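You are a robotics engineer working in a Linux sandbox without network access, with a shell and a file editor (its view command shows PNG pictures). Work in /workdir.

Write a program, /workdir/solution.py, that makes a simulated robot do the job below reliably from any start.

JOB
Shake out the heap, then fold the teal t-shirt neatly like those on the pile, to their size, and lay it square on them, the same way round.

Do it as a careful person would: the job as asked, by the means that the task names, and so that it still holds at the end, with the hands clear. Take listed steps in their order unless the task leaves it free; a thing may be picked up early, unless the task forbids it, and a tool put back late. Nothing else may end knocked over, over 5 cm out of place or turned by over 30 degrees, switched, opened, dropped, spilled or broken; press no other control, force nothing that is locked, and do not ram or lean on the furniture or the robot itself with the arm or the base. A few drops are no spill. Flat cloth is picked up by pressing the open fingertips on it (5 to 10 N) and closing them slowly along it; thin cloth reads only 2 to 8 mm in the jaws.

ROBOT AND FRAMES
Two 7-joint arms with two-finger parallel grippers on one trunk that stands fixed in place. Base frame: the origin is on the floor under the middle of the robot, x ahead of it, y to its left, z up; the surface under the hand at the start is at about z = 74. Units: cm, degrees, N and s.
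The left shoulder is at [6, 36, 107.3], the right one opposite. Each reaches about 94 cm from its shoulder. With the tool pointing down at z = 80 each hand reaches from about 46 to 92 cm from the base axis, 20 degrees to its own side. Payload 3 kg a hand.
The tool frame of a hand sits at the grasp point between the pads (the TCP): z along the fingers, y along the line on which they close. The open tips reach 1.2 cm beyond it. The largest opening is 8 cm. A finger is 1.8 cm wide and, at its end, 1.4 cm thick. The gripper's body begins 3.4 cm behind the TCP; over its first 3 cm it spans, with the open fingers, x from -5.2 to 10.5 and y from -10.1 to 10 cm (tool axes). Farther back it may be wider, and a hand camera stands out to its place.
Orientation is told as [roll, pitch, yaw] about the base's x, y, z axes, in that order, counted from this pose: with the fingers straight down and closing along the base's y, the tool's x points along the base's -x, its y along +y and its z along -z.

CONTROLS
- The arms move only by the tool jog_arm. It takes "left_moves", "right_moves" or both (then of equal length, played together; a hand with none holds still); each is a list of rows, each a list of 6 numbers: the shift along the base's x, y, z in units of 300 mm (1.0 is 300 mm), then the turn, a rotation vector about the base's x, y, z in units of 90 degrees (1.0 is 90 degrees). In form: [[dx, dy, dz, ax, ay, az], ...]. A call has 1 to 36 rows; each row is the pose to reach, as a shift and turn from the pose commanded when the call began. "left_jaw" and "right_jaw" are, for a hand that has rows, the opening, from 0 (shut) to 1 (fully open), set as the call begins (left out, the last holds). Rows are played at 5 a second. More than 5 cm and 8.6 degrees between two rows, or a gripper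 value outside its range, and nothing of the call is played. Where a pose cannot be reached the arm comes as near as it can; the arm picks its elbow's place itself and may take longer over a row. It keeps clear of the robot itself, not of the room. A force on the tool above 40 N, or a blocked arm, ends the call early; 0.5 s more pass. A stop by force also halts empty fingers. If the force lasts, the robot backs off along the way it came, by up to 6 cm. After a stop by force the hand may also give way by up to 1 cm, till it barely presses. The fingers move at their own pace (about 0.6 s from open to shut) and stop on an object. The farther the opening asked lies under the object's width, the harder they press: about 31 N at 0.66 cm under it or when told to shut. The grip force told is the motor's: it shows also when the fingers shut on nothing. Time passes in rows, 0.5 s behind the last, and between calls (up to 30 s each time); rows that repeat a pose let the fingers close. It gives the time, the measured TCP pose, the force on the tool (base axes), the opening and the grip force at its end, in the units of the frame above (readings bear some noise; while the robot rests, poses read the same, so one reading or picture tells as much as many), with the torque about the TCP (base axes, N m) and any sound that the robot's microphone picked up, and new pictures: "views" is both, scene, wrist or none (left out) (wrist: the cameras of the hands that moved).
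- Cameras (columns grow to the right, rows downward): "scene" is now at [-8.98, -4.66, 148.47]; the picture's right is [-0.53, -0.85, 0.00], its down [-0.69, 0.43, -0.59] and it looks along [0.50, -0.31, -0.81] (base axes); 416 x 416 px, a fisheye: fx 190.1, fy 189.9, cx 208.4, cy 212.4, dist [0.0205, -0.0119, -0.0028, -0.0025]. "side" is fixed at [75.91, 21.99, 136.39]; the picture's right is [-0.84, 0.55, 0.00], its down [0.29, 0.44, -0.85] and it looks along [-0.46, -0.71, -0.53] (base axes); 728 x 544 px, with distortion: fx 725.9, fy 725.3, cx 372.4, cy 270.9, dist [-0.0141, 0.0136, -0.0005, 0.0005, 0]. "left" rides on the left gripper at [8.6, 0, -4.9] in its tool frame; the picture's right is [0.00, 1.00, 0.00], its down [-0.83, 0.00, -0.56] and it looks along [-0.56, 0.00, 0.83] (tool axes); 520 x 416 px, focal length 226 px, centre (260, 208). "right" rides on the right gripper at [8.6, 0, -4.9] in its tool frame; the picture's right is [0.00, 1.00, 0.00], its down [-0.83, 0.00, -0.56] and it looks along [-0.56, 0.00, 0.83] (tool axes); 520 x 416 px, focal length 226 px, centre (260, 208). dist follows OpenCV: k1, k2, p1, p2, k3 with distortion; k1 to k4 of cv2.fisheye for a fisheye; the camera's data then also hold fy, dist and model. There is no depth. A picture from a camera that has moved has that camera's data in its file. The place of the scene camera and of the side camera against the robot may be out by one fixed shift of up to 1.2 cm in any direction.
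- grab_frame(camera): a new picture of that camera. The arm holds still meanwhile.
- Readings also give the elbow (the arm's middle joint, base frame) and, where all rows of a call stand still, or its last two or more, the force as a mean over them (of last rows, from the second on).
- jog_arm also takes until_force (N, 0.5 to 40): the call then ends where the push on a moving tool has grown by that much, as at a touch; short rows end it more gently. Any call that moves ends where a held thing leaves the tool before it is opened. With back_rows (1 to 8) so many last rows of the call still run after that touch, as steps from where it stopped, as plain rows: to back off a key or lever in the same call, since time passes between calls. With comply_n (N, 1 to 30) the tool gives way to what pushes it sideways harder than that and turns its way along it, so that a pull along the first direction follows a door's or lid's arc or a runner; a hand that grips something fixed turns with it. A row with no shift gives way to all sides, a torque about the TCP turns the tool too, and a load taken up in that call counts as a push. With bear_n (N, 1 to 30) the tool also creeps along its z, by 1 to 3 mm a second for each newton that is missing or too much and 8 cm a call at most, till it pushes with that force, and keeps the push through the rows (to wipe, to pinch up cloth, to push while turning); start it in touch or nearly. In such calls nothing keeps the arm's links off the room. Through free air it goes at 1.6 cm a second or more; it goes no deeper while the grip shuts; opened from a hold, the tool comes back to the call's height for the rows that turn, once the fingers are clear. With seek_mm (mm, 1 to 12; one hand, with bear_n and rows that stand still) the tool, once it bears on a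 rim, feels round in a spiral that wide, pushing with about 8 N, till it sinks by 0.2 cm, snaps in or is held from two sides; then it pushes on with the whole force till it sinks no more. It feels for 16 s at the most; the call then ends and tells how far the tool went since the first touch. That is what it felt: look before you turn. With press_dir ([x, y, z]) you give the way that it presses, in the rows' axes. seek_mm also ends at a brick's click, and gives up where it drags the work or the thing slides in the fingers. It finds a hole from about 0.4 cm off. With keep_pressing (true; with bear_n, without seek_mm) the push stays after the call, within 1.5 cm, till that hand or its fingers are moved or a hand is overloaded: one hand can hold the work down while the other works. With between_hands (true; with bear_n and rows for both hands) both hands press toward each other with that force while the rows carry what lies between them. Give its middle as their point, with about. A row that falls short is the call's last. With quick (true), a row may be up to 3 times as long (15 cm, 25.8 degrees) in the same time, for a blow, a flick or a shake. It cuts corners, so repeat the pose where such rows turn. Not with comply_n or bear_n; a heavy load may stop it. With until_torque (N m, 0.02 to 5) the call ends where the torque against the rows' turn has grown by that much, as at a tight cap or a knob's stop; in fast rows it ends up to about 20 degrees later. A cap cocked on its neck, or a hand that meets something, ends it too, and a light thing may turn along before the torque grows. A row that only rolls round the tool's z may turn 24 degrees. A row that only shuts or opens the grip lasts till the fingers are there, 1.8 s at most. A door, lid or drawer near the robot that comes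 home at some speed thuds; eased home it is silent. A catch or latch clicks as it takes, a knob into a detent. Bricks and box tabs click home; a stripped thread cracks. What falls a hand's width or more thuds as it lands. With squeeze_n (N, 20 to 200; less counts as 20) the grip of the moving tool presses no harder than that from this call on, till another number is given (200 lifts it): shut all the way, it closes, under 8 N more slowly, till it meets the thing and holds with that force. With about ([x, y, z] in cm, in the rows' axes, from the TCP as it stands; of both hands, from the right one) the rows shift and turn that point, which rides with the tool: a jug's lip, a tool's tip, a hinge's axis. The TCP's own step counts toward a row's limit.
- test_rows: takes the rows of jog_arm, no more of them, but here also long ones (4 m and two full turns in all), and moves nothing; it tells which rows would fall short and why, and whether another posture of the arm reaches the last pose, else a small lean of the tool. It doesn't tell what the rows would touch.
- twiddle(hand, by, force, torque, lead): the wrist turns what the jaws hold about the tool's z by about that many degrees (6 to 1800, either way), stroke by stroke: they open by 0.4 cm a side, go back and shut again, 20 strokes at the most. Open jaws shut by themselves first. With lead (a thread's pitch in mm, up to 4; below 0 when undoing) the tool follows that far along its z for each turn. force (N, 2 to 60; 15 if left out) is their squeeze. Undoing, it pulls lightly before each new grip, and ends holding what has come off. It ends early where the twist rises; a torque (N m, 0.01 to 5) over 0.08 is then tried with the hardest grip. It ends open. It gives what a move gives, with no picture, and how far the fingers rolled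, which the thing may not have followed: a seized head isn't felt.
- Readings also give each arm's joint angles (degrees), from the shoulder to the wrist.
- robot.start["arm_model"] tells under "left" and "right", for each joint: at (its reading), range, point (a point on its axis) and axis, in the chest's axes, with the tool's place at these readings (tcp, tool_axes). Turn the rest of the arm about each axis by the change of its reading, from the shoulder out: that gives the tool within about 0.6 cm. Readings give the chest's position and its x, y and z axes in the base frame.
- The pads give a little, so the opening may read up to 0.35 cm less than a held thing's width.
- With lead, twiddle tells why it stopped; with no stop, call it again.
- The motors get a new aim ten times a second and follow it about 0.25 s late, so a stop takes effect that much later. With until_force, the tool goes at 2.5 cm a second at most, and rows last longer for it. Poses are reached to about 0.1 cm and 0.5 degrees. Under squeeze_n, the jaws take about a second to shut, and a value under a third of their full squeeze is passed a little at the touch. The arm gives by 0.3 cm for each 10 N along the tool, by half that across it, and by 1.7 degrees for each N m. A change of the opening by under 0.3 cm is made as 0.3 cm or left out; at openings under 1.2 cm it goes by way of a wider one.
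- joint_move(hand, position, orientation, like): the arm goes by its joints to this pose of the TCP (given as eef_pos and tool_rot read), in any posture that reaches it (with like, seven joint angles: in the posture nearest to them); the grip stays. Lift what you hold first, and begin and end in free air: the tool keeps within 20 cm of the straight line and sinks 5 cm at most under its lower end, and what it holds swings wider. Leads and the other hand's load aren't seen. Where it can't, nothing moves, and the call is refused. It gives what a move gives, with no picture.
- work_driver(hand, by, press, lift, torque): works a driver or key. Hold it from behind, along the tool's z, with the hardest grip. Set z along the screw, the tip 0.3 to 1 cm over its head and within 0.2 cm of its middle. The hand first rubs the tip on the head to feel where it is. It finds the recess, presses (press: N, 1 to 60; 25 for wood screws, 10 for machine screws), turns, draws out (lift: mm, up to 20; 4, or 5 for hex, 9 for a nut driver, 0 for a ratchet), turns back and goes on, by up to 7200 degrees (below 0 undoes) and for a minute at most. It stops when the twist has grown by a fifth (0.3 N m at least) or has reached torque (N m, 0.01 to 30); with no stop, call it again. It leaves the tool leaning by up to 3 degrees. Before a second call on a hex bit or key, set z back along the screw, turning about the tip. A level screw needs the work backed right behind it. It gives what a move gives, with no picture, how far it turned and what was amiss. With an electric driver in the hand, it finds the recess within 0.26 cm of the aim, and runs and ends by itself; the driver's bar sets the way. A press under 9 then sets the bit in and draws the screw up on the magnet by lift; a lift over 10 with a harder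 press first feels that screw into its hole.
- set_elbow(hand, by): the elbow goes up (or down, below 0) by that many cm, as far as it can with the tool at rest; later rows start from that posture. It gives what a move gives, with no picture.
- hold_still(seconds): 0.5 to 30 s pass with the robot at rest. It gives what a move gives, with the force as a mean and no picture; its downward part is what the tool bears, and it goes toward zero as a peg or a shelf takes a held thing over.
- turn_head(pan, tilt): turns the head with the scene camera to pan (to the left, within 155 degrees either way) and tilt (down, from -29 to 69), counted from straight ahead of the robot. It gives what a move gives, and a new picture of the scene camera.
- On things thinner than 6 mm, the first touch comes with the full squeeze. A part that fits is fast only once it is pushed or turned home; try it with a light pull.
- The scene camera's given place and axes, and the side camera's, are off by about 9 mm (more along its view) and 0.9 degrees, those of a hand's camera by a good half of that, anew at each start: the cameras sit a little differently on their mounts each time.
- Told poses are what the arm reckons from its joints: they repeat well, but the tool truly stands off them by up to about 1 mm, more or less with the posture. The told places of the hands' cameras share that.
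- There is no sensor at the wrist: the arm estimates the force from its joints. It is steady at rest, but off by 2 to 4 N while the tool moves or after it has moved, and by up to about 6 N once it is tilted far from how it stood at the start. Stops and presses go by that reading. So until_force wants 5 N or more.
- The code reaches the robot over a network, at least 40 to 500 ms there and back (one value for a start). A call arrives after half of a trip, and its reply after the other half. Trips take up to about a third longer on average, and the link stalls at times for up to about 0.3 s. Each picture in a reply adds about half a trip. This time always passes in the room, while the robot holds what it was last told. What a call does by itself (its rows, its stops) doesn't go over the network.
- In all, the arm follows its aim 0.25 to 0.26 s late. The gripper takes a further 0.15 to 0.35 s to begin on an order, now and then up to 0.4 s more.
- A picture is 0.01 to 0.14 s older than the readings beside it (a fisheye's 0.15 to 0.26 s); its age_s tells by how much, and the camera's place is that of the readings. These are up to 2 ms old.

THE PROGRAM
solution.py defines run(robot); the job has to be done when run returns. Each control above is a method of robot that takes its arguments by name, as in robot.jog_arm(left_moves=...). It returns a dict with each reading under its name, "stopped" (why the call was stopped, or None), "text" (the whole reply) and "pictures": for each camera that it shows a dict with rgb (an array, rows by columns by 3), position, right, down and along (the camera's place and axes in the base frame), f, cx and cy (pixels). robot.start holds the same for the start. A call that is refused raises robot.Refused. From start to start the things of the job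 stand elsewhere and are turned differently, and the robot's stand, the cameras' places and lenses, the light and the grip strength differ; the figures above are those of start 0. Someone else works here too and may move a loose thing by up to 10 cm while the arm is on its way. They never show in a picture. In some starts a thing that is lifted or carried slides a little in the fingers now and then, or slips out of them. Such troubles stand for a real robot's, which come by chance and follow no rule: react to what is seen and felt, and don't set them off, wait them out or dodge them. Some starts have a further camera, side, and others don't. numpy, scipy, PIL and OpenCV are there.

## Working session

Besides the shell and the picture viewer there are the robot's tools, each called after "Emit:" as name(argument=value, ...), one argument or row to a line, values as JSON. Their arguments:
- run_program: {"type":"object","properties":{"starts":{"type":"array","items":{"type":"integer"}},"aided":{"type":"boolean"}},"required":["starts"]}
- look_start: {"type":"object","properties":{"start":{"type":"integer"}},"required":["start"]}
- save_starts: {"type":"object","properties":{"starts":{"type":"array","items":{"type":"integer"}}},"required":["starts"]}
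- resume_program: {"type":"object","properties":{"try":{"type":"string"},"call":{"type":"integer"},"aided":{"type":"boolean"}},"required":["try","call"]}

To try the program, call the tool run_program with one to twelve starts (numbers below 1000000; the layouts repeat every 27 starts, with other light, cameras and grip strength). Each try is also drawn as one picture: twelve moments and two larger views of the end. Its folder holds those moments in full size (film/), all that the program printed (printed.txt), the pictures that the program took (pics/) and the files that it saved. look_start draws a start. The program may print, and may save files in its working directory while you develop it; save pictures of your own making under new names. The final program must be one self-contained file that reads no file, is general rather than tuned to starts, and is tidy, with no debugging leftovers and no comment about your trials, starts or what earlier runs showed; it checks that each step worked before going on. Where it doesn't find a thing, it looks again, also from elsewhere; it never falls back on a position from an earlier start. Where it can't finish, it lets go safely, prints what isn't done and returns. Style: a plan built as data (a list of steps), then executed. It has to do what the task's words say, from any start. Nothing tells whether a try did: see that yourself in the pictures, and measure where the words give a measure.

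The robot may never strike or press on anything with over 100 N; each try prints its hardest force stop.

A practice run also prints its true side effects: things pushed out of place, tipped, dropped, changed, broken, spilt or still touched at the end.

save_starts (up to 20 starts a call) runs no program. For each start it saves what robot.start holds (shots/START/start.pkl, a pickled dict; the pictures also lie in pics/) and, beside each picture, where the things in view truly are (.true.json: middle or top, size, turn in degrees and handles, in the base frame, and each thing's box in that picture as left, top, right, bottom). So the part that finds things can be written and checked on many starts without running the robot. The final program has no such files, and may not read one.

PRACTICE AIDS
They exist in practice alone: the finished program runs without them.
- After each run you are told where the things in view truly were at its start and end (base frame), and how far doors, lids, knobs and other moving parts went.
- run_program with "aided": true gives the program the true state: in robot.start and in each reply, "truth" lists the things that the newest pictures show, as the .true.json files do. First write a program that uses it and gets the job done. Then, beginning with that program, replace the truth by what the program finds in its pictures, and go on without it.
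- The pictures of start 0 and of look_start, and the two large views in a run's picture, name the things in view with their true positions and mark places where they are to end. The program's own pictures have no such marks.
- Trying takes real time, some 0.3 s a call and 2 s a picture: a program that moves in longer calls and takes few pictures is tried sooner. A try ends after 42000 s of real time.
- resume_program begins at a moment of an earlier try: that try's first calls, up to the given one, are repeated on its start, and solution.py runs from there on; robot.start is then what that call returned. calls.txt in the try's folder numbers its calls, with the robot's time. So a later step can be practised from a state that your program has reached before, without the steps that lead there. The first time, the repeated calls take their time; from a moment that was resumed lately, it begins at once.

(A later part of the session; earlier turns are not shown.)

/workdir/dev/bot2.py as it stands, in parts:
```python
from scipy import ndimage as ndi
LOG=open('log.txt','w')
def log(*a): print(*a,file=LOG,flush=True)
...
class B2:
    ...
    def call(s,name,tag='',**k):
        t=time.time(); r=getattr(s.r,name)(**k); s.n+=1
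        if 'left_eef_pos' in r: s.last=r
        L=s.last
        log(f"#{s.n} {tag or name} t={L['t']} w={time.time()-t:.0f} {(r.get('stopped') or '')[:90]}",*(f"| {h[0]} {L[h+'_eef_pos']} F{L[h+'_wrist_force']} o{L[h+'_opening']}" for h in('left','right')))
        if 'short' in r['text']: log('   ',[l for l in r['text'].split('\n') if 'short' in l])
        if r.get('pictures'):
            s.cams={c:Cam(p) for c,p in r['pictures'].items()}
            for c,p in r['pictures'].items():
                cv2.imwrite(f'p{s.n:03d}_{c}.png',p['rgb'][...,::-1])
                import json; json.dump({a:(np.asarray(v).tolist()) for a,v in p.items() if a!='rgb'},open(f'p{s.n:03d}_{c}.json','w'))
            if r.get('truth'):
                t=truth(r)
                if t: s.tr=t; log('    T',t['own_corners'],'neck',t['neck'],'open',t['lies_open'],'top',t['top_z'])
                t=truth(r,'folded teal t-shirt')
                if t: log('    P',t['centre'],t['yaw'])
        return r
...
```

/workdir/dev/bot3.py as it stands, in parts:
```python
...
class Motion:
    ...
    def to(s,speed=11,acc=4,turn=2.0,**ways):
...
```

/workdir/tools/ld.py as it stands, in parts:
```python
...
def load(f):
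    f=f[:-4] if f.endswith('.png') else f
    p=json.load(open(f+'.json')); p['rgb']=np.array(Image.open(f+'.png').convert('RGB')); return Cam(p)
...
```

```bash
cd /workdir; cat dev/flat.py dev/e4.py dev/ghost.py
```

```text
from scipy.optimize import minimize
class Plan:
    """Top view of the table: 4 px per cm, row = x, column = y."""
    X0,X1,Y0,Y1,RES=10,102,-120,30,4
    def __init__(s,cam,z):
        X,Y=np.meshgrid(np.arange(s.X0,s.X1,1/s.RES),np.arange(s.Y0,s.Y1,1/s.RES),indexing='ij')
        uv=cam.project(np.stack([X,Y,np.full_like(X,z)],-1)).astype(np.float32)
        s.rgb=cv2.remap(cam.rgb,uv[...,0],uv[...,1],cv2.INTER_LINEAR)
        m=ndi.binary_opening(teal(s.rgb,0.68)&(s.rgb[...,1]>22)&(X>20),iterations=1)
        lab,n=ndi.label(ndi.binary_fill_holes(m))
        s.mask=lab==1+np.argmax(np.bincount(lab.ravel())[1:])
        s.sdf=(ndi.distance_transform_edt(~s.mask)-ndi.distance_transform_edt(s.mask))/s.RES
        c=max(cv2.findContours(s.mask.astype(np.uint8),cv2.RETR_EXTERNAL,cv2.CHAIN_APPROX_NONE)[0],key=len)[:,0,::-1]
        s.outline=c/s.RES+[s.X0,s.Y0]
    def px(s,p): return (np.asarray(p)[...,:2]-[s.X0,s.Y0])*s.RES
    def dist(s,p): return ndi.map_coordinates(s.sdf,np.moveaxis(s.px(p),-1,0),order=1,mode='nearest')
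    def edge(s,p,d,reach=30):
        t=np.arange(0,reach,.1); out=s.dist(p+t[:,None]*d)>0
        return t[out.argmax()] if out.any() and not out[0] else None
def left_of(e): return np.array([-e[1],e[0]])
def collar(plan,near=None,heading=None):
    u=np.r_[np.arange(-17,-7.5,1.),np.arange(-6,6.1,1.),np.arange(8,17.5,1.)]
    v=-np.where(abs(u)>7.4,0.3+(abs(u)-7.4)*0.38,1.5*(1-(abs(u)/7.4)**2.5))
    def cost(q):
        e=np.stack([np.cos(q[...,2]),np.sin(q[...,2])],-1)[...,None,:]; w=np.stack([-e[...,1],e[...,0]],-1)
        p=q[...,None,:2]+u[:,None]*w+v[:,None]*e
        return np.minimum(abs(plan.dist(p)),1.5).mean(-1)+0.3*(plan.dist(p-2*e)>0).mean(-1)+0.3*(plan.dist(p+2*e)<0).mean(-1)
    c=plan.outline[::2]; a=np.radians(np.arange(0,360,4) if heading is None else heading+np.arange(-20,21,4))
    if near is not None: c=c[np.linalg.norm(c-near,axis=1)<14]
    Q=np.concatenate([c[:,None]+1.5*np.c_[np.cos(a),np.sin(a)],np.broadcast_to(a[:,None],(len(c),len(a),1))],-1).reshape(-1,3)
    k=cost(Q); best=min((minimize(cost,Q[i],method='Nelder-Mead',options=dict(initial_simplex=Q[i]+np.vstack([np.zeros(3),np.diag([.6,.6,.05])]),xatol=.02,fatol=.002)) for i in np.argsort(k)[:4]),key=lambda r:r.fun)
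    return best.x[:2],np.array([np.cos(best.x[2]),np.sin(best.x[2])]),best.fun
AX=np.array([42.,0]); TABLE=74.05; TIP=1.2; LR=('left','right')
def look_pose(az,z=100,d=27): return (at(AX-d*along(az),z),aim(az,60))
def pinch(b,poses,opening=8,force=7,slow=False,via=None,shift=None,tag='pinch',other={}):
    m=Motion(b,*poses,*other)
    m.to(**other,**{h:(via[h] if via else [])+[(p+[0,0,9],R)] for h,(p,R) in poses.items()}).to(speed=4,acc=2.5,**{h:(p+[0,0,1.3],R) for h,(p,R) in poses.items()}).wait(1).play(jaw={h:opening/8 for h in poses},tag=tag+' near')
    Motion(b,*poses).wait(5).play(bear_n=force,tag=tag+' press',views='wrist')
    m=Motion(b,*poses)
    if shift: m.wait(1).to(speed=1,acc=1,**{h:(b.pos(h)+shift[h],None) for h in poses})
    else: m.wait(1)
    m.play(jaw=0,bear_n=force,tag=tag+' shut',views='wrist',**({'squeeze_n':60} if slow else {}))
    if slow: Motion(b,*poses).wait(1).play(jaw=0,squeeze_n=200,tag='firm')
def side(b):
    try: b.snap('side')
    except Exception: pass
def top_view(b,m,p,left):
    m.to(left=left,right=(p,rpy(0,24,0))).wait(1).play(jaw=0.45,views='both',tag='release+look')
    return Plan(b.cams['right'],TABLE+0.4)
def sleeves(b,V):
    b.call('turn_head',pan=-10,tilt=32)
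    Motion(b).to(left=[([50,10,110],rpy(0,0,-50)),look_pose(-129)],right=([50.5,-51.5,90],rpy(0,0,90))).play(views='both')
    pinch(b,{'right':(at([50.5,-51.5],TABLE+TIP),rpy(0,0,90))},tag='tip')
    Motion(b).to(right=[(b.pos('right')+[0,0,35],None),([45,-25,148],aim(60,55)),([*AX,166],aim(80,80))]).wait(8).play(views='both',tag='hang'); c1=b.cams['left']
    Motion(b,'left').to(left=look_pose(-94)).wait(1).play(views='wrist',tag='look')
    T=tips([c1,b.cams['left']],AX); t=np.array(b.tr['own_corners']); log('tips',[p.round(1) for p in T])
    p=next((p for p in T if np.linalg.norm(p-t[3])<6),t[3]-[0,0,2.5]); d=(p-t[0])[:2]
    az=float(np.clip(heading(d)-90,-135,-70)); R=aim(az,85); d=at(along(az),0); p=p+[0,0,3.5]
    Motion(b,'left').to(left=(p-13*d,R)).to(left=(p+2.5*d,R),speed=4.5,acc=3).play(views='wrist',tag='reach')
    Motion(b,'left').wait(1).play(jaw=0,views='wrist',tag='shut')
    L=np.linalg.norm(b.pos('left')-b.pos('right'))-0.5; log('L',L)
    c0=(b.pos('left')+b.pos('right'))/2; W={h:[] for h in LR}
    for u in np.linspace(0,1,6)[1:]:
        a=np.radians(90*(1-u)); c=c0+(np.array([48,-8,145])-c0)*u; d=(L-2*math.sin(math.pi*u))/2*np.array([0,-np.cos(a),np.sin(a)])
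        W['right'].append((c+d,aim(80-30*u,80-20*u))); W['left'].append((c-d,aim(az+(-50-az)*u,85-25*u)))
    Motion(b).to(**W).shake().wait(2).play(views='scene',tag='stretch')
    def both(x,z,lean,az): return {h:([x,-58+SIDE[h]*L/2,z],aim(az[h],lean)) for h in LR}
    az={'left':-60,'right':30}
    Motion(b).to(**both(26,130,40,az)).wait(3).play(tag='to lay')
    Motion(b).to(speed=4.7,**both(26,126,40,az)).to(speed=4.7,**both(60,88,40,az)).play(tag='lay')
    top_view(b,Motion(b).wait(3).back(8),[44,-60,130],([28,-12,112],hand(0)))
def spread(b,V):
    t=np.array(b.tr['own_corners'])[:2,:2]; H=dict(zip(LR,t[np.argsort(-t[:,1])])); w=unit(H['left']-H['right']); e=-left_of(w)
    if V['hem']=='x': yaw={'left':-90,'right':90}; P={h:H[h]-SIDE[h]*2.0*w+3.0*e for h in LR}
    else: yaw={'left':0,'right':0}; P={h:H[h]-SIDE[h]*3.2*w+2.0*e for h in LR}
    pinch(b,{h:(at(P[h],TABLE+TIP),hand(yaw[h]+heading(e))) for h in LR},slow=V['slow'],tag='hem')
    D=np.linalg.norm(b.pos('left')-b.pos('right'))+0.5; e=along(6); w=left_of(e); hem=np.array([25.5,-24])
    def both(s,z,lean): return {h:(at(hem+s*e+SIDE[h]*D/2*w,z),hand(yaw[h]+6,6,lean)) for h in LR}
    m=Motion(b).by([4,6,20]).to(**both(28,143,45)).shake(9).wait(2); m.play(views='scene',tag='hem hang')
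    Motion(b).to(**both(60,138,70)).wait(4).play(tag='to lay',views='scene')
    Motion(b).to(speed=4.7,**both(60,134,70)).to(speed=4.5,**both(2,TABLE+6,8)).play(tag='lay')
    return top_view(b,Motion(b).wait(3).by([-3,0,3],speed=3).by([2,0,10]),[50,-27,138],([27,12,115],hand(0)))
def sides(b,V,plan):
    n=np.array(b.tr['neck'][:2]); t=np.array(b.tr['own_corners'])[:2,:2]; Hr=t[t[:,1].argmin()]
    e=along(heading(n-Hr)-math.degrees(math.atan2(23.7,61))); c=n+e
    try:
        c2,e2,f=collar(plan,c,heading(e)); log('collar',c2,heading(e2),f,'truth',c,heading(e))
        if np.linalg.norm(c2-c)<2.5: c=c2
    except Exception as x: log('collar',x)
    w=left_of(e); A=c-14*w-5.4*e; q=c-50*e-14*w
    r=plan.edge(q,-w); log('side seam',r)
    if r is not None and 7<r<12.5: q=q-(r-9.7)*w
    e=unit(A-q); r=plan.edge(q,-e); log('hem',r); C=q-e*((r if r is not None and 8<r<15 else 12)-2.2); log('A',A,'C',C)
    lean=float(np.interp(np.linalg.norm(A-[6,-36]),[74,84],[0,20])); a0=heading(e); D=np.linalg.norm(A-C); P=dict(opening=V['po'],force=V['pf'],slow=V['slow'])
    pinch(b,{'left':(at(C,TABLE+TIP),hand(a0))},tag='C',other={'right':([55,-68,112],hand(0))},**P)
    aside=A-(D-5)*along(a0-28)
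    pinch(b,{'right':(at(A,TABLE+TIP+0.9*math.sin(math.radians(lean))),hand(a0,a0,lean))},tag='A',other={'left':[(at(C+3*e,86),None),(at(aside,92),hand(a0-28))]},**P)
    o,ep,top=b.pile; a=heading(ep)-(70 if V['last']=='F' else 90); e=along(a); w=left_of(e); d=V['po']/2-1.5; W=27.8-d
    o=o+2*ep+3*e if V['last']=='F' else o-24*e+2*ep
    def both(y,h,lean,out=0): return {k:(at(o+(31.6-(D+1)*(k=='left'))*e+y*w,top+h-(2.2 if k=='right' else 0.8)),Rot.from_rotvec(at(e,0)*math.radians(lean)).as_matrix()@hand(a)) for k in LR}
    T=both(13.9-25.6,W+31,0); mid=(T['left'][0]+T['right'][0]+b.pos('left')+b.pos('right'))/4; am=(a0-28+a)/2
    Motion(b).to(speed=8,**{h:[(mid-SIDE[h]*at(along(am),0)*(D-3)/2,hand(am)),T[h]] for h in LR}).wait(6).play(views='both',tag='side hang'); side(b)
    Motion(b).to(speed=3.5,**both(13.9-25.6,W+25.6,0)).to(speed=3.5,**both(13.9,W-1,20)).wait(1).to(speed=3.5,**both(13.9-W+0.2,4.5,30 if V['last']=='F' else 8)).wait(1).play(views='scene',tag='side lay'); side(b)
    top_view(b,Motion(b).wait(3).back(5,speed=4).by([0,0,10]),[o[0]-4,o[1]-12,128],([30,30,115],hand(-60)))
    return o,a
def length(b,V,strip):
    o,e,top=b.pile; w=left_of(e); a=heading(e); kind,across,half=V['last'],V['across'],V['half']
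    os_,as_=strip; es=along(as_); ws=left_of(es); sc=(np.array(b.tr['neck'][:2])-os_)@es+1.0; log('collar at',sc,'lateral',(np.array(b.tr['neck'][:2])-os_)@ws)
    if abs(sc-37)>5: sc=37
    def R(h,a,lean): return Rot.from_rotvec(at(along(a+90),0)*math.radians(-lean)).as_matrix()@hand(a if across else a-SIDE[h]*90,a-SIDE[h]*90,0 if across else 4)
    s=sc-36.0 if kind=='F' else sc-(5.0 if across else 6.0)
    pinch(b,{h:(at(os_+s*es+SIDE[h]*half*ws,top+TIP+0.7),R(h,as_,0)) for h in LR},opening=V['lo'],force=V['lf'],slow=V['slow'],tag='length',
          via={'left':[(at(os_+s*es+(half+4)*ws+[0,8],104),R('left',as_,0))],'right':[(at(os_+s*es-half*ws+[0,-12],104),R('right',as_,0))]},
          shift={h:at(-SIDE[h]*1.5*ws,0) for h in LR} if across else None)
    half=np.linalg.norm(b.pos('left')-b.pos('right'))/2+0.2; d=0.5 if across else V['lo']/2-1.5
    def both(s,h,lean,a1=a): return {k:(at(o+s*e+SIDE[k]*half*along(a1+90),top+h),R(k,a1,lean)) for k in LR}
    def turn(s,h,lean):
        W=[both(s*u,h*(0.7+0.3*u),lean*u,as_+(a-as_)*u) for u in (0,.33,.67,1)]; return {k:[q[k] for q in W] for k in LR}
    if kind=='F':
        W=36.8-d
        Motion(b).to(speed=7,**turn(17.6,W+6,25)).wait(6).play(views='both',tag='length hang'); side(b)
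        Motion(b).to(speed=3,**both(17.6,W,25)).to(speed=3,**both(18.6-W+0.2,3.5,25)).wait(1).play(views='scene',tag='length lay'); side(b)
    else:
        W=37.0-(5.0 if across else 7.5)
        Motion(b).to(speed=7,**turn(6.4,W+30,30)).wait(6).play(views='both',tag='length hang'); side(b)
        Motion(b).to(speed=3.5,**both(6.4,W+25,30)).to(speed=3.5,**both(-18.4,W-1,0)).wait(1).to(speed=3.5,**both(-18.4+W-0.2,3.5,-15)).wait(1).play(views='scene',tag='length lay'); side(b)
    top_view(b,Motion(b).wait(3).back(3,speed=3).to(**{h:(b.pos(h)+[3,SIDE[h]*5,15],R(h,a,0)) for h in LR}),[o[0]-4,o[1]-2,116],([36,30,115],hand(-60))); side(b)
    Motion(b,'right').to(right=([o[0],o[1]-32,98],aim(90,10))).wait(1).play(views='wrist')
def var(**k): return {**dict(hem='x',slow=False,po=8,pf=7,last='F',across=False,half=10,lo=8,lf=7),**k}
VARS={0:var(),2:var(hem='y',slow=True),3:var(slow=True,lf=12,pf=12),5:var(hem='y',half=12.3,slow=True),6:var(po=5,lo=5,slow=True),
      8:var(hem='y',across=True,half=12.5,slow=True),1:var(across=True,half=13,po=6.5),11:var(hem='y',lf=4,pf=4,slow=True),12:var(hem='y',half=11.2,lf=10,po=6.5,lo=6.5),
      17:var(half=9,lf=20,pf=10,slow=True),15:var(last='S',slow=True,half=10.5),9:var(hem='y',last='S',across=True,half=12.5,slow=True)}
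def run(robot):
    try:
        b=B2(robot); k=which(robot); V=VARS[k]; log('start',k,V)
        t=truth(robot.start,'folded teal t-shirt'); b.pile=(np.array(t['centre'][:2]),along(t['yaw']+90),77.8)
        sleeves(b,V); plan=spread(b,V); strip=sides(b,V,plan); length(b,V,strip)
    except Exception:
        import traceback; log(traceback.format_exc()); print('EXC')
_play=B2.play; _call=B2.call
def gplay(s,poses,jaws={},**k):
    k.pop('bear_n',0); k['views']='wrist' if k.get('tag') in('hang','look','release+look') else None
    def up(p):
        d=np.linalg.norm(p[:2]-[58,-41]); return np.r_[p[:2],max(p[2],float(np.interp(d,[24,40],[93,83])))]
    P={}
    for h,v in poses.items():
        P[h]=[(up(p),R) for p,R in v]
    r=_play(s,P,{},**k)
    t=s.last['t']; s.seen=getattr(s,'seen',0)+(k.get('tag')=='release+look')
    C,N=[([[36,3,92],[42,0,120],[42,0,130],[51,3,98]],[42,0,150]),([[31,-34,74],[29,-81,74],[0,0,0],[0,0,0]],[0,0,0]),([[23,-1,74],[28,-47.5,74],[0,0,0],[0,0,0]],[86,-17.6,74])][min(s.seen,2)]
    s.tr=dict(own_corners=C,neck=N); return r
B2.play=gplay
def side(b): pass
def collar(*a): raise Exception('ghost')
Plan.edge=lambda *a:None
```

Emit:
run_program(
  starts=[0,1,17,9],
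  aided=true,
)

```text
start 0: the program ran to its end; ended at 106 s after 37 calls; force stops 0; side effects: none; picture: runs/012_start0/film.png
truly, at the start (base frame, cm): teal t-shirt middle [58.0, -39.7, 78.4], its own corners (two of the hem, then the upper outer ends) [[48.6, -40.5, 74.4], [59.1, -37.9, 74.2], [50.0, -52.3, 75.2], [51.1, -33.8, 74.1]], the middle of its top edge [68.9, -42.9, 74.5], 12% lying open; folded teal t-shirt middle [53.8, -6.5, 76.9], turned -87.0 degrees; folded teal t-shirt middle [55.4, -5.8, 74.9], turned -90.0 degrees
truly, at the end (base frame, cm): teal t-shirt middle [58.0, -39.7, 78.4], its own corners (two of the hem, then the upper outer ends) [[48.6, -40.5, 74.4], [59.1, -37.9, 74.2], [50.0, -52.3, 75.2], [51.1, -33.8, 74.1]], the middle of its top edge [68.9, -42.9, 74.5], 12% lying open; folded teal t-shirt middle [53.8, -6.5, 76.9], turned -87.0 degrees; folded teal t-shirt middle [55.4, -5.8, 74.9], turned -90.0 degrees

start 1: the program ran to its end; ended at 105 s after 36 calls; force stops 0; side effects: none; picture: runs/012_start1/film.png
truly, at the start (base frame, cm): teal t-shirt middle [58.0, -39.7, 78.4], its own corners (two of the hem, then the upper outer ends) [[48.6, -40.5, 74.4], [59.1, -37.9, 74.2], [50.0, -52.3, 75.2], [51.1, -33.8, 74.1]], the middle of its top edge [68.9, -42.9, 74.5], 12% lying open; folded teal t-shirt middle [43.2, -10.6, 76.9], turned -89.0 degrees; folded teal t-shirt middle [44.9, -10.1, 74.9], turned -91.0 degrees
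truly, at the end (base frame, cm): teal t-shirt middle [58.0, -39.7, 78.4], its own corners (two of the hem, then the upper outer ends) [[48.6, -40.5, 74.4], [59.1, -37.9, 74.2], [50.0, -52.3, 75.2], [51.1, -33.8, 74.1]], the middle of its top edge [68.9, -42.9, 74.5], 12% lying open; folded teal t-shirt middle [43.2, -10.6, 76.9], turned -89.0 degrees; folded teal t-shirt middle [44.9, -10.1, 74.9], turned -91.0 degrees

start 17: the program ran to its end; ended at 110 s after 40 calls; force stops 0; side effects: none; picture: runs/012_start17/film.png
truly, at the start (base frame, cm): teal t-shirt middle [58.0, -39.7, 78.4], its own corners (two of the hem, then the upper outer ends) [[48.6, -40.5, 74.4], [59.1, -37.9, 74.2], [50.0, -52.3, 75.2], [51.1, -33.8, 74.1]], the middle of its top edge [68.9, -42.9, 74.5], 12% lying open; folded teal t-shirt middle [57.9, -9.8, 76.9], turned -99.0 degrees; folded teal t-shirt middle [59.5, -9.8, 74.9], turned -101.0 degrees
truly, at the end (base frame, cm): teal t-shirt middle [58.0, -39.7, 78.4], its own corners (two of the hem, then the upper outer ends) [[48.6, -40.5, 74.4], [59.1, -37.9, 74.2], [50.0, -52.3, 75.2], [51.1, -33.8, 74.1]], the middle of its top edge [68.9, -42.9, 74.5], 12% lying open; folded teal t-shirt middle [57.9, -9.8, 76.9], turned -99.0 degrees; folded teal t-shirt middle [59.5, -9.8, 74.9], turned -101.0 degrees

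start 9: the program ran to its end; ended at 110 s after 40 calls; force stops 0; side effects: none; picture: runs/012_start9/film.png
truly, at the start (base frame, cm): teal t-shirt middle [58.0, -39.7, 78.4], its own corners (two of the hem, then the upper outer ends) [[48.6, -40.5, 74.4], [59.1, -37.9, 74.2], [50.0, -52.3, 75.2], [51.1, -33.8, 74.1]], the middle of its top edge [68.9, -42.9, 74.5], 12% lying open; folded teal t-shirt middle [45.4, -12.9, 76.9], turned -89.0 degrees; folded teal t-shirt middle [47.1, -12.3, 74.9], turned -91.0 degrees
truly, at the end (base frame, cm): teal t-shirt middle [58.0, -39.7, 78.4], its own corners (two of the hem, then the upper outer ends) [[48.6, -40.5, 74.4], [59.1, -37.9, 74.2], [50.0, -52.3, 75.2], [51.1, -33.8, 74.1]], the middle of its top edge [68.9, -42.9, 74.5], 12% lying open; folded teal t-shirt middle [45.4, -12.9, 76.9], turned -89.0 degrees; folded teal t-shirt middle [47.1, -12.3, 74.9], turned -91.0 degrees
```

```bash
cd /workdir; grep -B1 -E "short|Trace|Error" runs/012_start*/log.txt | cut -c1-420; echo; cut -c1-200 runs/012_start0/log.txt
```

```text
runs/012_start0/log.txt-#24 A near t=66.7 w=4  | l [31.52, -37.41, 91.34] F[-0.4, 0.3, 1.1] o7.99 | r [72.77, -45.1, 94.48] F[0.1, -0.2, -0.2] o7.99
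runs/012_start0/log.txt:    ['right hand out of reach, approached as far as the arm can: row 5 (row 5: the arm would meet the other arm; short by 9.5 cm and 2.0 degrees)']
--
runs/012_start0/log.txt-#27 side hang t=70.6 w=3  | l [31.6, -31.19, 96.53] F[0.7, 0.7, -0.3] o7.99 | r [71.18, -45.87, 100.84] F[1.5, 1.3, -0.5] o7.99
runs/012_start0/log.txt:    ['left hand out of reach, approached as far as the arm can: row 2 (row 2: the arm would meet the other arm; short by 3.6 cm and 5.0 degrees)']
--
runs/012_start1/log.txt-#21 C near t=59.8 w=4  | l [27.73, -5.73, 103.98] F[-0.3, -0.5, 0.4] o8.0 | r [52.51, -47.38, 125.01] F[-0.7, 0.9, 0.6] o8.0
runs/012_start1/log.txt:    ['left hand out of reach, approached as far as the arm can: row 4 (row 4: the arm would meet the other arm; short by 8.3 cm and 1.0 degrees)']
--
runs/012_start1/log.txt-#24 A near t=67.0 w=7  | l [27.8, -5.89, 103.98] F[0.3, -0.4, 0.1] o8.0 | r [54.74, -46.35, 122.03] F[-0.3, 1.1, 1.3] o8.0
runs/012_start1/log.txt:    ['left hand out of reach, approached as far as the arm can: row 1 (row 1: the arm would meet the other arm; short by 2.6 cm and 0.0 degrees)']
--
runs/012_start17/log.txt-#22 C near t=61.5 w=3  | l [27.74, -5.85, 103.94] F[-0.6, 0.9, -0.7] o7.99 | r [52.41, -47.46, 125.0] F[2.5, -0.2, 0.4] o7.99
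runs/012_start17/log.txt:    ['left hand out of reach, approached as far as the arm can: row 4 (row 4: the arm would meet the other arm; short by 8.3 cm and 1.0 degrees)']
--
runs/012_start17/log.txt-#26 A near t=68.6 w=7  | l [32.1, -34.15, 91.22] F[0.0, 0.9, 0.4] o7.99 | r [81.42, -32.7, 91.8] F[2.0, 0.6, 1.6] o7.99
runs/012_start17/log.txt:    ['left hand out of reach, approached as far as the arm can: row 6 (row 6: the arm would meet the other arm; short by 1.1 cm and 1.0 degrees)', 'right hand out of reach, approached as far as the arm can: row 6 (row 6: the arm would meet the other arm; short by 1.9 cm and 1.0 degrees)']
--
runs/012_start17/log.txt-#33 length near t=90.5 w=8 stopped in row 10 (left hand): the arm was blocked (arm near the other arm); the commanded | l [70.3, -10.35, 91.75] F[0.5, 1.4, -2.4] o7.99 | r [51.79, -18.43, 93.33] F[2.2, -0.6, 1.3] o7.99
runs/012_start17/log.txt:    ['left hand out of reach, approached as far as the arm can: row 9 (row 9: the arm would meet the other arm; short by 1.3 cm and 0.0 degrees)', 'right hand out of reach, approached as far as the arm can: row 9 (row 9: the arm would meet the other arm; short by 1.0 cm and 0.0 degrees)']
--
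runs/012_start9/log.txt-#14 hem near t=36.9 w=5  | l [28.85, -16.54, 107.16] F[2.4, -1.1, 1.1] o8.01 | r [41.3, -63.78, 120.28] F[-0.4, 1.0, 1.9] o8.01
runs/012_start9/log.txt:    ['left hand out of reach, approached as far as the arm can: row 2 (row 2: the arm would meet the other arm; short by 1.2 cm and 0.0 degrees)']
--
runs/012_start9/log.txt-#26 A near t=67.2 w=6  | l [31.48, -37.44, 91.33] F[0.5, -0.8, -0.5] o8.01 | r [74.28, -43.27, 94.11] F[1.2, 0.6, 2.0] o8.01
runs/012_start9/log.txt:    ['right hand out of reach, approached as far as the arm can: row 5 (row 5: the arm would meet the other arm; short by 7.1 cm and 1.0 degrees)']

start 0 {'hem': 'x', 'slow': False, 'po': 8, 'pf': 7, 'last': 'F', 'across': False, 'half': 10, 'lo': 8, 'lf': 7}
#1 turn_head t=1.4 w=4  | l [40.92, -3.75, 104.59] F[0.0, 0.0, -0.1] o7.99 | r [37.16, -45.54, 104.01] F[0.2, 0.0, -0.4] o7.99
    T [[48.6, -40.5, 74.4], [59.1, -37.9, 74.2], [50.0, -52.3, 75.2], [51.1, -33.8, 74.1]] neck [68.9, -42.9, 74.5] open 0.12 top 88.4
    P [53.8, -6.5, 76.9] -87.0
#2 jog_arm t=4.6 w=5  | l [58.97, 20.97, 100.04] F[1.5, 1.5, 0.7] o7.99 | r [50.55, -51.47, 92.99] F[1.5, -0.6, -2.5] o7.99
#3 tip near t=6.7 w=3  | l [58.99, 20.96, 99.95] F[2.0, 1.8, 0.4] o7.99 | r [50.44, -51.56, 92.98] F[0.9, -0.4, -1.9] o7.99
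#4 tip press t=8.4 w=4  | l [59.0, 20.96, 99.95] F[2.0, 1.8, 0.5] o7.99 | r [50.44, -51.56, 92.98] F[1.0, -0.4, -2.2] o7.99
#5 tip shut t=9.3 w=2  | l [58.99, 20.96, 99.95] F[2.0, 1.8, 0.4] o7.99 | r [50.44, -51.56, 92.98] F[1.0, -0.3, -2.1] o7.99
#6 hang t=13.8 w=9  | l [58.98, 21.0, 99.96] F[1.5, 1.3, 0.0] o7.99 | r [42.04, 0.04, 166.06] F[-0.1, -0.8, -0.3] o7.99
    T [[48.6, -40.5, 74.4], [59.1, -37.9, 74.2], [50.0, -52.3, 75.2], [51.1, -33.8, 74.1]] neck [68.9, -42.9, 74.5] open 0.12 top 88.4
    P [53.8, -6.5, 76.9] -87.0
#7 look t=15.8 w=5  | l [43.87, 26.92, 100.05] F[0.4, -0.8, -0.8] o7.99 | r [42.01, 0.06, 166.06] F[0.8, 0.0, -0.4] o7.99
    T [[48.6, -40.5, 74.4], [59.1, -37.9, 74.2], [50.0, -52.3, 75.2], [51.1, -33.8, 74.1]] neck [68.9, -42.9, 74.5] open 0.12 top 88.4
    P [53.8, -6.5, 76.9] -87.0
tips []
#8 reach t=18.3 w=5  | l [50.98, 0.45, 99.01] F[-0.4, 1.7, -1.3] o7.99 | r [42.03, 0.02, 166.06] F[1.2, -1.3, 0.2] o7.99
#9 shut t=19.2 w=2  | l [50.98, 0.46, 99.01] F[-0.4, 1.6, -1.5] o7.99 | r [42.02, 0.04, 166.07] F[1.2, -1.8, -0.1] o7.99
L 67.15723612445308
#10 stretch t=22.9 w=7  | l [48.04, 25.6, 145.0] F[-0.4, 0.7, -0.5] o7.99 | r [47.98, -41.58, 145.02] F[0.8, 0.6, 0.2] o7.99
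#11 to lay t=25.6 w=5  | l [25.95, -24.42, 129.97] F[-1.5, 0.3, -3.7] o7.99 | r [26.02, -91.58, 129.95] F[2.4, -0.8, 0.4] o7.99
#12 lay t=29.6 w=8  | l [60.0, -24.46, 93.0] F[-0.9, 1.1, -1.3] o7.99 | r [60.04, -91.6, 87.95] F[1.1, -0.9, -1.0] o7.99
#13 release+look t=33.7 w=8  | l [27.98, -12.03, 112.06] F[0.6, 0.3, -0.4] o7.99 | r [43.91, -59.97, 130.05] F[-0.1, -0.3, -1.0] o7.99
    T [[48.6, -40.5, 74.4], [59.1, -37.9, 74.2], [50.0, -52.3, 75.2], [51.1, -33.8, 74.1]] neck [68.9, -42.9, 74.5] open 0.12 top 88.4
    P [53.8, -6.5, 76.9] -87.0
#14 hem near t=37.6 w=6  | l [33.96, -36.07, 92.62] F[0.3, 0.8, -0.2] o7.99 | r [32.12, -79.16, 82.97] F[1.8, 0.9, -0.3] o7.99
#15 hem press t=39.3 w=2  | l [33.96, -36.06, 92.59] F[0.4, 1.0, -0.3] o7.99 | r [32.11, -79.16, 83.02] F[1.4, 0.6, 0.0] o7.99
#16 hem shut t=40.2 w=2  | l [33.96, -36.08, 92.72] F[0.3, 1.2, -0.4] o7.99 | r [32.11, -79.16, 83.02] F[1.3, 0.6, 0.0] o7.99
#17 hem hang t=45.7 w=9  | l [51.0, 1.21, 143.01] F[-0.5, 0.4, -1.8] o7.99 | r [55.68, -43.28, 143.01] F[2.5, -1.0, -1.3] o7.99
#18 to lay t=48.8 w=6  | l [82.84, 4.44, 137.93] F[-0.5, 0.9, -1.1] o7.99 | r [87.54, -39.94, 138.02] F[1.4, -1.7, -0.8] o7.99
#19 lay t=53.5 w=8  | l [25.14, -1.53, 83.02] F[0.7, -0.4, -0.1] o7.99 | r [29.8, -45.99, 90.08] F[0.4, 1.2, -1.8] o7.99
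#20 release+look t=57.7 w=8  | l [26.99, 11.99, 115.03] F[-0.4, -0.4, -0.5] o7.99 | r [50.01, -27.05, 137.99] F[-0.2, 0.4, -0.6] o7.99
    T [[48.6, -40.5, 74.4], [59.1, -37.9, 74.2], [50.0, -52.3, 75.2], [51.1, -33.8, 74.1]] neck [68.9, -42.9, 74.5] open 0.12 top 88.4
collar ghost
side seam None
hem None
A [ 83.09742205 -31.98523692] C [ 28.99936532 -37.70889471]
#21 C near t=62.3 w=8  | l [29.03, -37.72, 89.75] F[0.7, 0.8, -0.3] o7.99 | r [55.04, -67.98, 112.03] F[0.9, 0.7, 0.0] o7.99
#22 C press t=64.0 w=4  | l [29.03, -37.72, 89.76] F[0.7, 0.7, -0.3] o7.99 | r [55.04, -67.98, 112.03] F[0.8, 0.6, -0.1] o7.99
#23 C shut t=64.9 w=2  | l [29.03, -37.72, 89.76] F[0.7, 0.8, -0.3] o7.99 | r [55.04, -67.98, 112.04] F[0.8, 0.6, 0.0] o7.99
#24 A near t=66.7 w=4  | l [31.52, -37.41, 91.34] F[-0.4, 0.3, 1.1] o7.99 | r [72.77, -45.1, 94.48] F[0.1, -0.2, -0.2] o7.99
    ['right hand out of reach, approached as far as the arm can: row 5 (row 5: the arm would meet the other arm; short by 9.5 cm and 2.0 degrees)']
#25 A press t=68.4 w=3  | l [31.51, -37.43, 91.36] F[-0.2, 0.3, 1.0] o7.99 | r [72.8, -45.24, 94.46] F[0.7, -0.3, -0.2] o7.99
#26 A shut t=69.3 w=2  | l [31.51, -37.43, 91.35] F[-0.3, 0.3, 1.1] o7.99 | r [72.8, -45.24, 94.46] F[0.6, -0.1, -0.2] o7.99
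#27 side hang t=70.6 w=3  | l [31.6, -31.19, 96.53] F[0.7, 0.7, -0.3] o7.99 | r [71.18, -45.87, 100.84] F[1.5, 1.3, -0.5] o7.99
    ['left hand out of reach, approached as far as the arm can: row 2 (row 2: the arm would meet the other arm; short by 3.6 cm and 5.0 degrees)']
#28 side lay t=78.8 w=14  | l [39.56, 9.42, 83.38] F[0.0, 0.3, 0.2] o7.99 | r [61.28, -41.69, 93.0] F[0.4, 0.5, -0.6] o7.99
#29 side lay t=79.8 w=3  | l [37.23, 8.4, 82.91] F[0.2, 0.3, 0.4] o7.99 | r [59.03, -42.64, 93.03] F[2.3, -0.4, -0.5] o7.99
#30 release+look t=83.7 w=8  | l [30.08, 30.02, 115.05] F[-0.8, 0.5, -1.0] o7.99 | r [52.93, -21.23, 127.93] F[0.1, 1.4, -1.2] o7.99
    T [[48.6, -40.5, 74.4], [59.1, -37.9, 74.2], [50.0, -52.3, 75.2], [51.1, -33.8, 74.1]] neck [68.9, -42.9, 74.5] open 0.12 top 88.4
collar at 20.115105924025364 lateral 23.423755513365826
#31 length near t=87.6 w=8  | l [66.53, -6.14, 85.53] F[-0.3, 0.2, 0.7] o7.99 | r [48.21, -13.95, 90.05] F[0.3, -0.4, 0.1] o7.99
#32 length press t=89.3 w=4  | l [66.53, -6.14, 85.54] F[-0.3, 0.2, 0.7] o7.99 | r [48.21, -13.94, 90.05] F[0.5, -0.5, 0.0] o7.99
#33 length shut t=90.2 w=2  | l [66.53, -6.15, 85.63] F[-0.1, 0.1, 0.2] o7.99 | r [48.21, -13.94, 90.05] F[0.4, -0.5, 0.1] o7.99
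#34 length hang t=94.1 w=7  | l [70.89, 4.73, 118.09] F[-1.0, -0.1, -1.6] o7.99 | r [71.92, -15.97, 118.1] F[0.1, -0.6, -0.9] o7.99
#35 length lay t=98.8 w=9  | l [37.76, 3.08, 83.01] F[0.1, -0.8, -0.5] o7.99 | r [38.9, -17.72, 89.2] F[1.7, 0.2, -1.7] o7.99
#36 release+look t=103.5 w=9  | l [35.94, 30.02, 115.02] F[0.6, 1.2, 0.0] o7.99 | r [49.77, -8.46, 115.97] F[0.3, 1.0, -0.4] o7.99
    T [[48.6, -40.5, 74.4], [59.1, -37.9, 74.2], [50.0, -52.3, 75.2], [51.1, -33.8, 74.1]] neck [68.9, -42.9, 74.5] open 0.12 top 88.4
    P [53.8, -6.5, 76.9] -87.0
#37 jog_arm t=106.1 w=4  | l [35.97, 29.99, 115.01] F[-0.4, 0.6, -0.3] o7.99 | r [53.73, -38.52, 98.02] F[-0.8, 1.3, -1.4] o7.99
```

```bash
cd /workdir; ls runs/012_start1 runs/012_start1/film; head -c 2500 runs/012_start1/calls.txt; cat tools/fake.py
```

```text
runs/012_start1:
calls.txt
film
film.png
log.txt
p001_scene.json
p001_scene.png
p006_left.json
p006_left.png
p006_right.json
p006_right.png
p007_left.json
p007_left.png
p013_left.json
p013_left.png
p013_right.json
p013_right.png
p020_left.json
p020_left.png
p020_right.json
p020_right.png
p029_left.json
p029_left.png
p029_right.json
p029_right.png
p035_left.json
p035_left.png
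p035_right.json
p035_right.png
pics
printed.txt
solution.py

runs/012_start1/film:
00_0s.png
01_7s.png
02_14s.png
03_25s.png
04_38s.png
05_46s.png
06_60s.png
07_67s.png
08_78s.png
09_92s.png
10_98s.png
11_105s.png
1 1.4 s turn_head
2 4.6 s jog_arm
3 6.6 s jog_arm
4 8.3 s jog_arm
5 9.1 s jog_arm
6 13.6 s jog_arm
7 16.1 s jog_arm
8 19.3 s jog_arm
9 20.9 s jog_arm
10 24.5 s jog_arm
11 27.4 s jog_arm
12 30.9 s jog_arm
13 34.2 s jog_arm
14 38.4 s jog_arm
15 40.0 s jog_arm
16 40.9 s jog_arm
17 45.6 s jog_arm
18 48.4 s jog_arm
19 53.2 s jog_arm
20 57.4 s jog_arm
21 59.8 s jog_arm
22 62.2 s jog_arm
23 63.0 s jog_arm
24 67.0 s jog_arm
25 68.7 s jog_arm
26 69.5 s jog_arm
27 72.5 s jog_arm
28 78.3 s jog_arm
29 82.2 s jog_arm
30 85.5 s jog_arm
31 87.1 s jog_arm
32 88.4 s jog_arm
33 92.0 s jog_arm
34 98.0 s jog_arm
35 101.8 s jog_arm
36 105.1 s jog_arm
# dry run: kinematics only
import sys,os; os.makedirs('/tmp/dry',exist_ok=True); os.chdir('/tmp/dry')
exec(open('/workdir/solution.py').read())
class Fake:
    def __init__(s,k):
        s.start=pickle.load(open(f'/workdir/shots/{k}/start.pkl','rb')); s.st=dict(s.start); import json; s.start['truth']=json.load(open(f'/workdir/shots/{k}/pics/000_scene.true.json'))['things']; s.k=0
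        s.A={h:Arm(s.start['arm_model'][h]) for h in OTHER}; s.q={h:s.A[h].q0.copy() for h in OTHER}
    def rep(s,views=None):
        r=dict(s.st); r['pictures']={c:p for c,p in s.start['pictures'].items()} if views else {}
        t=s.st['t']; C,N=([[36,3,92],[42,0,120],[42,0,130],[51,3,98]],[42,0,150]) if t<25 else ([[31,-34,74],[29,-81,74],[0,0,0],[0,0,0]],[0,0,0]) if t<50 else ([[23,-1,74],[28,-47.5,74],[0,0,0],[0,0,0]],[86,-17.6,74])
        r['truth']=[dict(name='teal t-shirt',centre=[0,0,0],own_corners=C,neck=N,lies_open=0,top_z=0)]; return r
    def turn_head(s,**k): return s.rep(1)
    def grab_frame(s,**k): return s.rep(1)
    def jog_arm(s,views=None,quick=False,**k):
        for h in OTHER:
            if h+'_moves' in k:
                p0=np.array(s.st[h+'_eef_pos']); Rs=rpy(*s.st[h+'_tool_rot']); pp,RR=p0,Rs; w=0
                for m in k[h+'_moves']:
                    p=p0+30*np.array(m[:3]); R=Rot.from_rotvec(np.array(m[3:])*np.pi/2).as_matrix()@Rs
                    assert np.linalg.norm(p-pp)<=(15 if quick else 5) and np.degrees(Rot.from_matrix(R@RR.T).magnitude())<(25.8 if quick else 8.6)
                    s.q[h],e,r=s.A[h].ik(p,R,s.q[h]); pp,RR=p,R
                    if e>.5 or r>3: log('   SHORT',h,p.round(),round(e,1),round(r),np.degrees(s.q[h]).round())
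                s.st[h+'_eef_pos']=p.round(2).tolist(); s.st[h+'_tool_rot']=to_rpy(R).tolist(); n=len(k[h+'_moves'])
        s.st['t']=round(s.st['t']+.2*n+.8,1); return s.rep(views)
cv2.imwrite=lambda *a:0
for k in sys.argv[1:]: run(Fake(int(k)))
```

View /workdir/runs/012_start1/film.png

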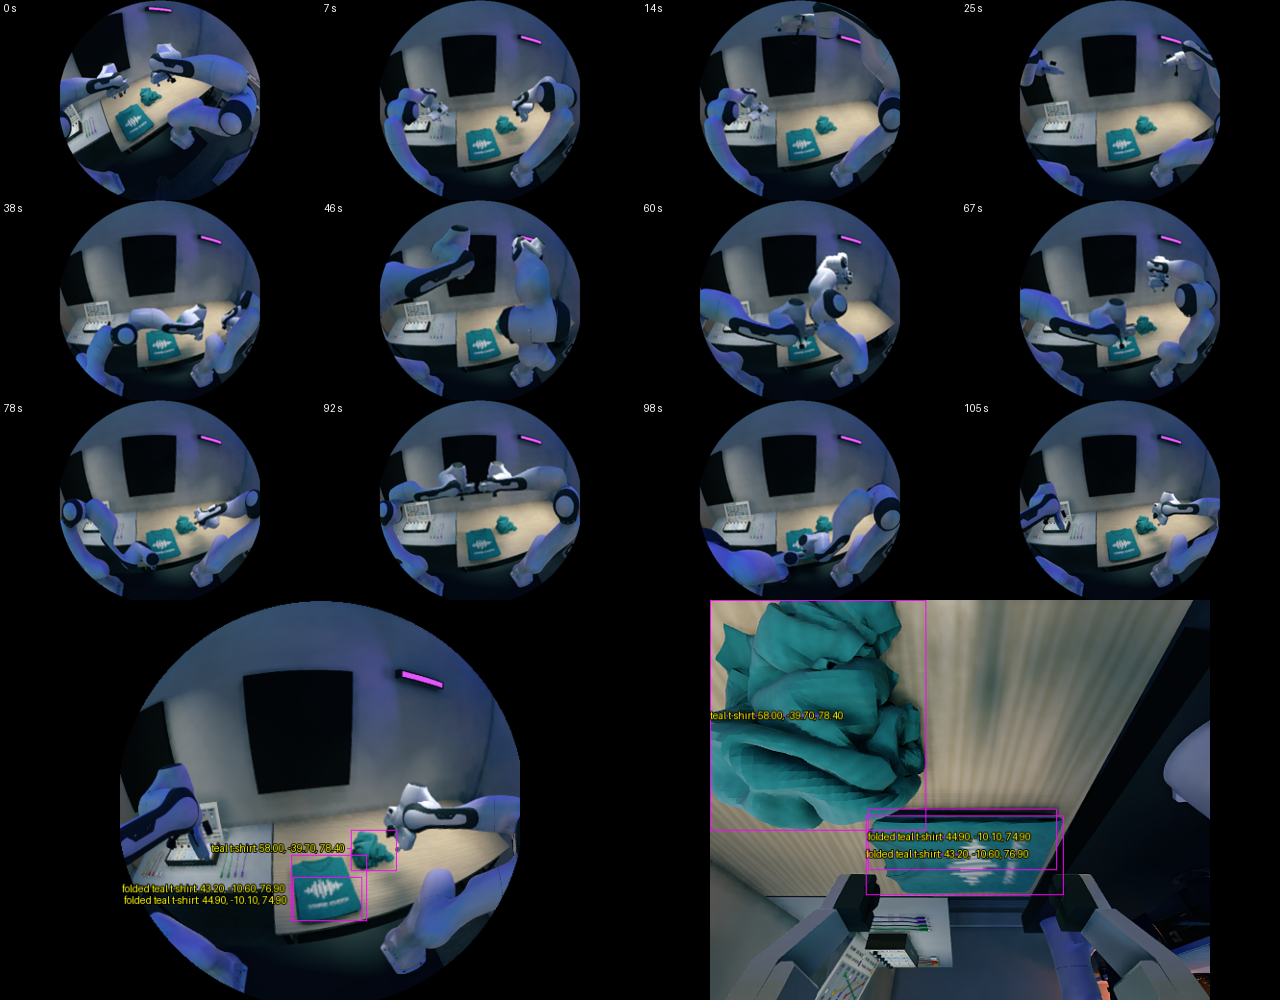

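```bash
cd /workdir; python3 - <<'E'
import re
s=open('dev/bot2.py').read()
s=s.replace("""        if 'short' in r['text']""","""        if GHOST: log('      J',*(f"{L[h+'_joint angles']} e{np.round(L[h+'_elbow'])}" for h in('left','right')))
        if 'short' in r['text']""").replace("LOG=open","GHOST=False\nLOG=open")
open('dev/bot2.py','w').write(s)
s=open('dev/ghost.py').read()
s="GHOST=True\n"+s
s=s.replace("d=np.linalg.norm(p[:2]-[58,-41]); return np.r_[p[:2],max(p[2],float(np.interp(d,[24,40],[93,83])))]",
"d=np.linalg.norm(p[:2]-[58,-41]); return np.r_[p[:2],max(p[2],float(np.interp(d,[18,26],[92,80.5])))]")
open('dev/ghost.py','w').write(s)
s=open('dev/e4.py').read()
s=s.replace("""    m.to(**other,**{h:(via[h] if via else [])+[(p+[0,0,9],R)] for h,(p,R) in poses.items()})""","""    if other: m.to(**other)
    m.to(**{h:(via[h] if via else [])+[(p+[0,0,9],R)] for h,(p,R) in poses.items()})""")
open('dev/e4.py','w').write(s)
E
./mk.sh dev/base.py dev/kin.py dev/keys.py dev/bot2.py dev/bot3.py dev/tips.py dev/flat.py dev/e4.py dev/ghost.py; python3 tools/fake.py 0; grep -E "SHORT|Error" /tmp/dry/log.txt | head; python3 -c "
import pickle;s=pickle.load(open('shots/0/start.pkl','rb'));print(s['arm_model']['right'])"
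```

```text
{'at': [-21.16, -39.11, 4.07, 159.48, 3.03, 59.57, -19.57], 'range': [[-164.0, 164.0], [-99.0, 99.0], [-164.0, 164.0], [6.0, 174.0], [-164.0, 164.0], [-33.0, 179.0], [-209.0, 119.0]], 'point': [[6.0, -36.0, 0.0], [6.0, -36.0, 0.0], [-12.59, -28.8, 24.52], [-6.42, -30.56, 29.71], [28.87, -42.61, 17.38], [28.87, -42.61, 17.38], [37.17, -45.55, 6.68]], 'axis': [[0.0, 0.0, 1.0], [0.361, 0.9326, 0.0], [-0.5883, 0.2277, 0.7759], [0.3087, 0.9501, -0.0448], [0.8129, -0.288, -0.5061], [0.3344, 0.9424, 0.0008], [0.0007, 0.0006, -1.0]], 'slides': [False, False, False, False, False, False, False], 'tcp': [37.18, -45.54, -3.32], 'tool_axes': [[-1.0, -0.0006, -0.0007], [-0.0006, 1.0, 0.0006], [0.0007, 0.0006, -1.0]]}
```

Emit:
run_program(
  starts=[0,1,17,9],
  aided=true,
)

```text
start 0: the program ran to its end; ended at 107 s after 36 calls; force stops 0; side effects: none; picture: runs/013_start0/film.png
truly, at the start (base frame, cm): teal t-shirt middle [58.0, -39.7, 78.4], its own corners (two of the hem, then the upper outer ends) [[48.6, -40.5, 74.4], [59.1, -37.9, 74.2], [50.0, -52.3, 75.2], [51.1, -33.8, 74.1]], the middle of its top edge [68.9, -42.9, 74.5], 12% lying open; folded teal t-shirt middle [53.8, -6.5, 76.9], turned -87.0 degrees; folded teal t-shirt middle [55.4, -5.8, 74.9], turned -90.0 degrees
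truly, at the end (base frame, cm): teal t-shirt middle [58.0, -39.7, 78.4], its own corners (two of the hem, then the upper outer ends) [[48.6, -40.5, 74.4], [59.1, -37.9, 74.2], [50.0, -52.3, 75.2], [51.1, -33.8, 74.1]], the middle of its top edge [68.9, -42.9, 74.5], 12% lying open; folded teal t-shirt middle [53.8, -6.5, 76.9], turned -87.0 degrees; folded teal t-shirt middle [55.4, -5.8, 74.9], turned -90.0 degrees

start 1: the program ran to its end; ended at 105 s after 36 calls; force stops 0; side effects: none; picture: runs/013_start1/film.png
truly, at the start (base frame, cm): teal t-shirt middle [58.0, -39.7, 78.4], its own corners (two of the hem, then the upper outer ends) [[48.6, -40.5, 74.4], [59.1, -37.9, 74.2], [50.0, -52.3, 75.2], [51.1, -33.8, 74.1]], the middle of its top edge [68.9, -42.9, 74.5], 12% lying open; folded teal t-shirt middle [43.2, -10.6, 76.9], turned -89.0 degrees; folded teal t-shirt middle [44.9, -10.1, 74.9], turned -91.0 degrees
truly, at the end (base frame, cm): teal t-shirt middle [58.0, -39.7, 78.4], its own corners (two of the hem, then the upper outer ends) [[48.6, -40.5, 74.4], [59.1, -37.9, 74.2], [50.0, -52.3, 75.2], [51.1, -33.8, 74.1]], the middle of its top edge [68.9, -42.9, 74.5], 12% lying open; folded teal t-shirt middle [42.9, -10.8, 76.9], turned -89.0 degrees; folded teal t-shirt middle [44.8, -10.2, 74.9], turned -92.0 degrees

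start 17: the program ran to its end; ended at 116 s after 41 calls; force stops 0; side effects: none; picture: runs/013_start17/film.png
truly, at the start (base frame, cm): teal t-shirt middle [58.0, -39.7, 78.4], its own corners (two of the hem, then the upper outer ends) [[48.6, -40.5, 74.4], [59.1, -37.9, 74.2], [50.0, -52.3, 75.2], [51.1, -33.8, 74.1]], the middle of its top edge [68.9, -42.9, 74.5], 12% lying open; folded teal t-shirt middle [57.9, -9.8, 76.9], turned -99.0 degrees; folded teal t-shirt middle [59.5, -9.8, 74.9], turned -101.0 degrees
truly, at the end (base frame, cm): teal t-shirt middle [58.0, -39.7, 78.4], its own corners (two of the hem, then the upper outer ends) [[48.6, -40.5, 74.4], [59.1, -37.9, 74.2], [50.0, -52.3, 75.2], [51.1, -33.8, 74.1]], the middle of its top edge [68.9, -42.9, 74.5], 12% lying open; folded teal t-shirt middle [57.9, -9.8, 76.9], turned -99.0 degrees; folded teal t-shirt middle [59.5, -9.8, 74.9], turned -101.0 degrees

start 9: the program ran to its end; ended at 116 s after 40 calls; force stops 0; side effects: none; picture: runs/013_start9/film.png
truly, at the start (base frame, cm): teal t-shirt middle [58.0, -39.7, 78.4], its own corners (two of the hem, then the upper outer ends) [[48.6, -40.5, 74.4], [59.1, -37.9, 74.2], [50.0, -52.3, 75.2], [51.1, -33.8, 74.1]], the middle of its top edge [68.9, -42.9, 74.5], 12% lying open; folded teal t-shirt middle [45.4, -12.9, 76.9], turned -89.0 degrees; folded teal t-shirt middle [47.1, -12.3, 74.9], turned -91.0 degrees
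truly, at the end (base frame, cm): teal t-shirt middle [58.0, -39.7, 78.4], its own corners (two of the hem, then the upper outer ends) [[48.6, -40.5, 74.4], [59.1, -37.9, 74.2], [50.0, -52.3, 75.2], [51.1, -33.8, 74.1]], the middle of its top edge [68.9, -42.9, 74.5], 12% lying open; folded teal t-shirt middle [45.4, -12.9, 76.9], turned -89.0 degrees; folded teal t-shirt middle [47.1, -12.3, 74.9], turned -91.0 degrees
```

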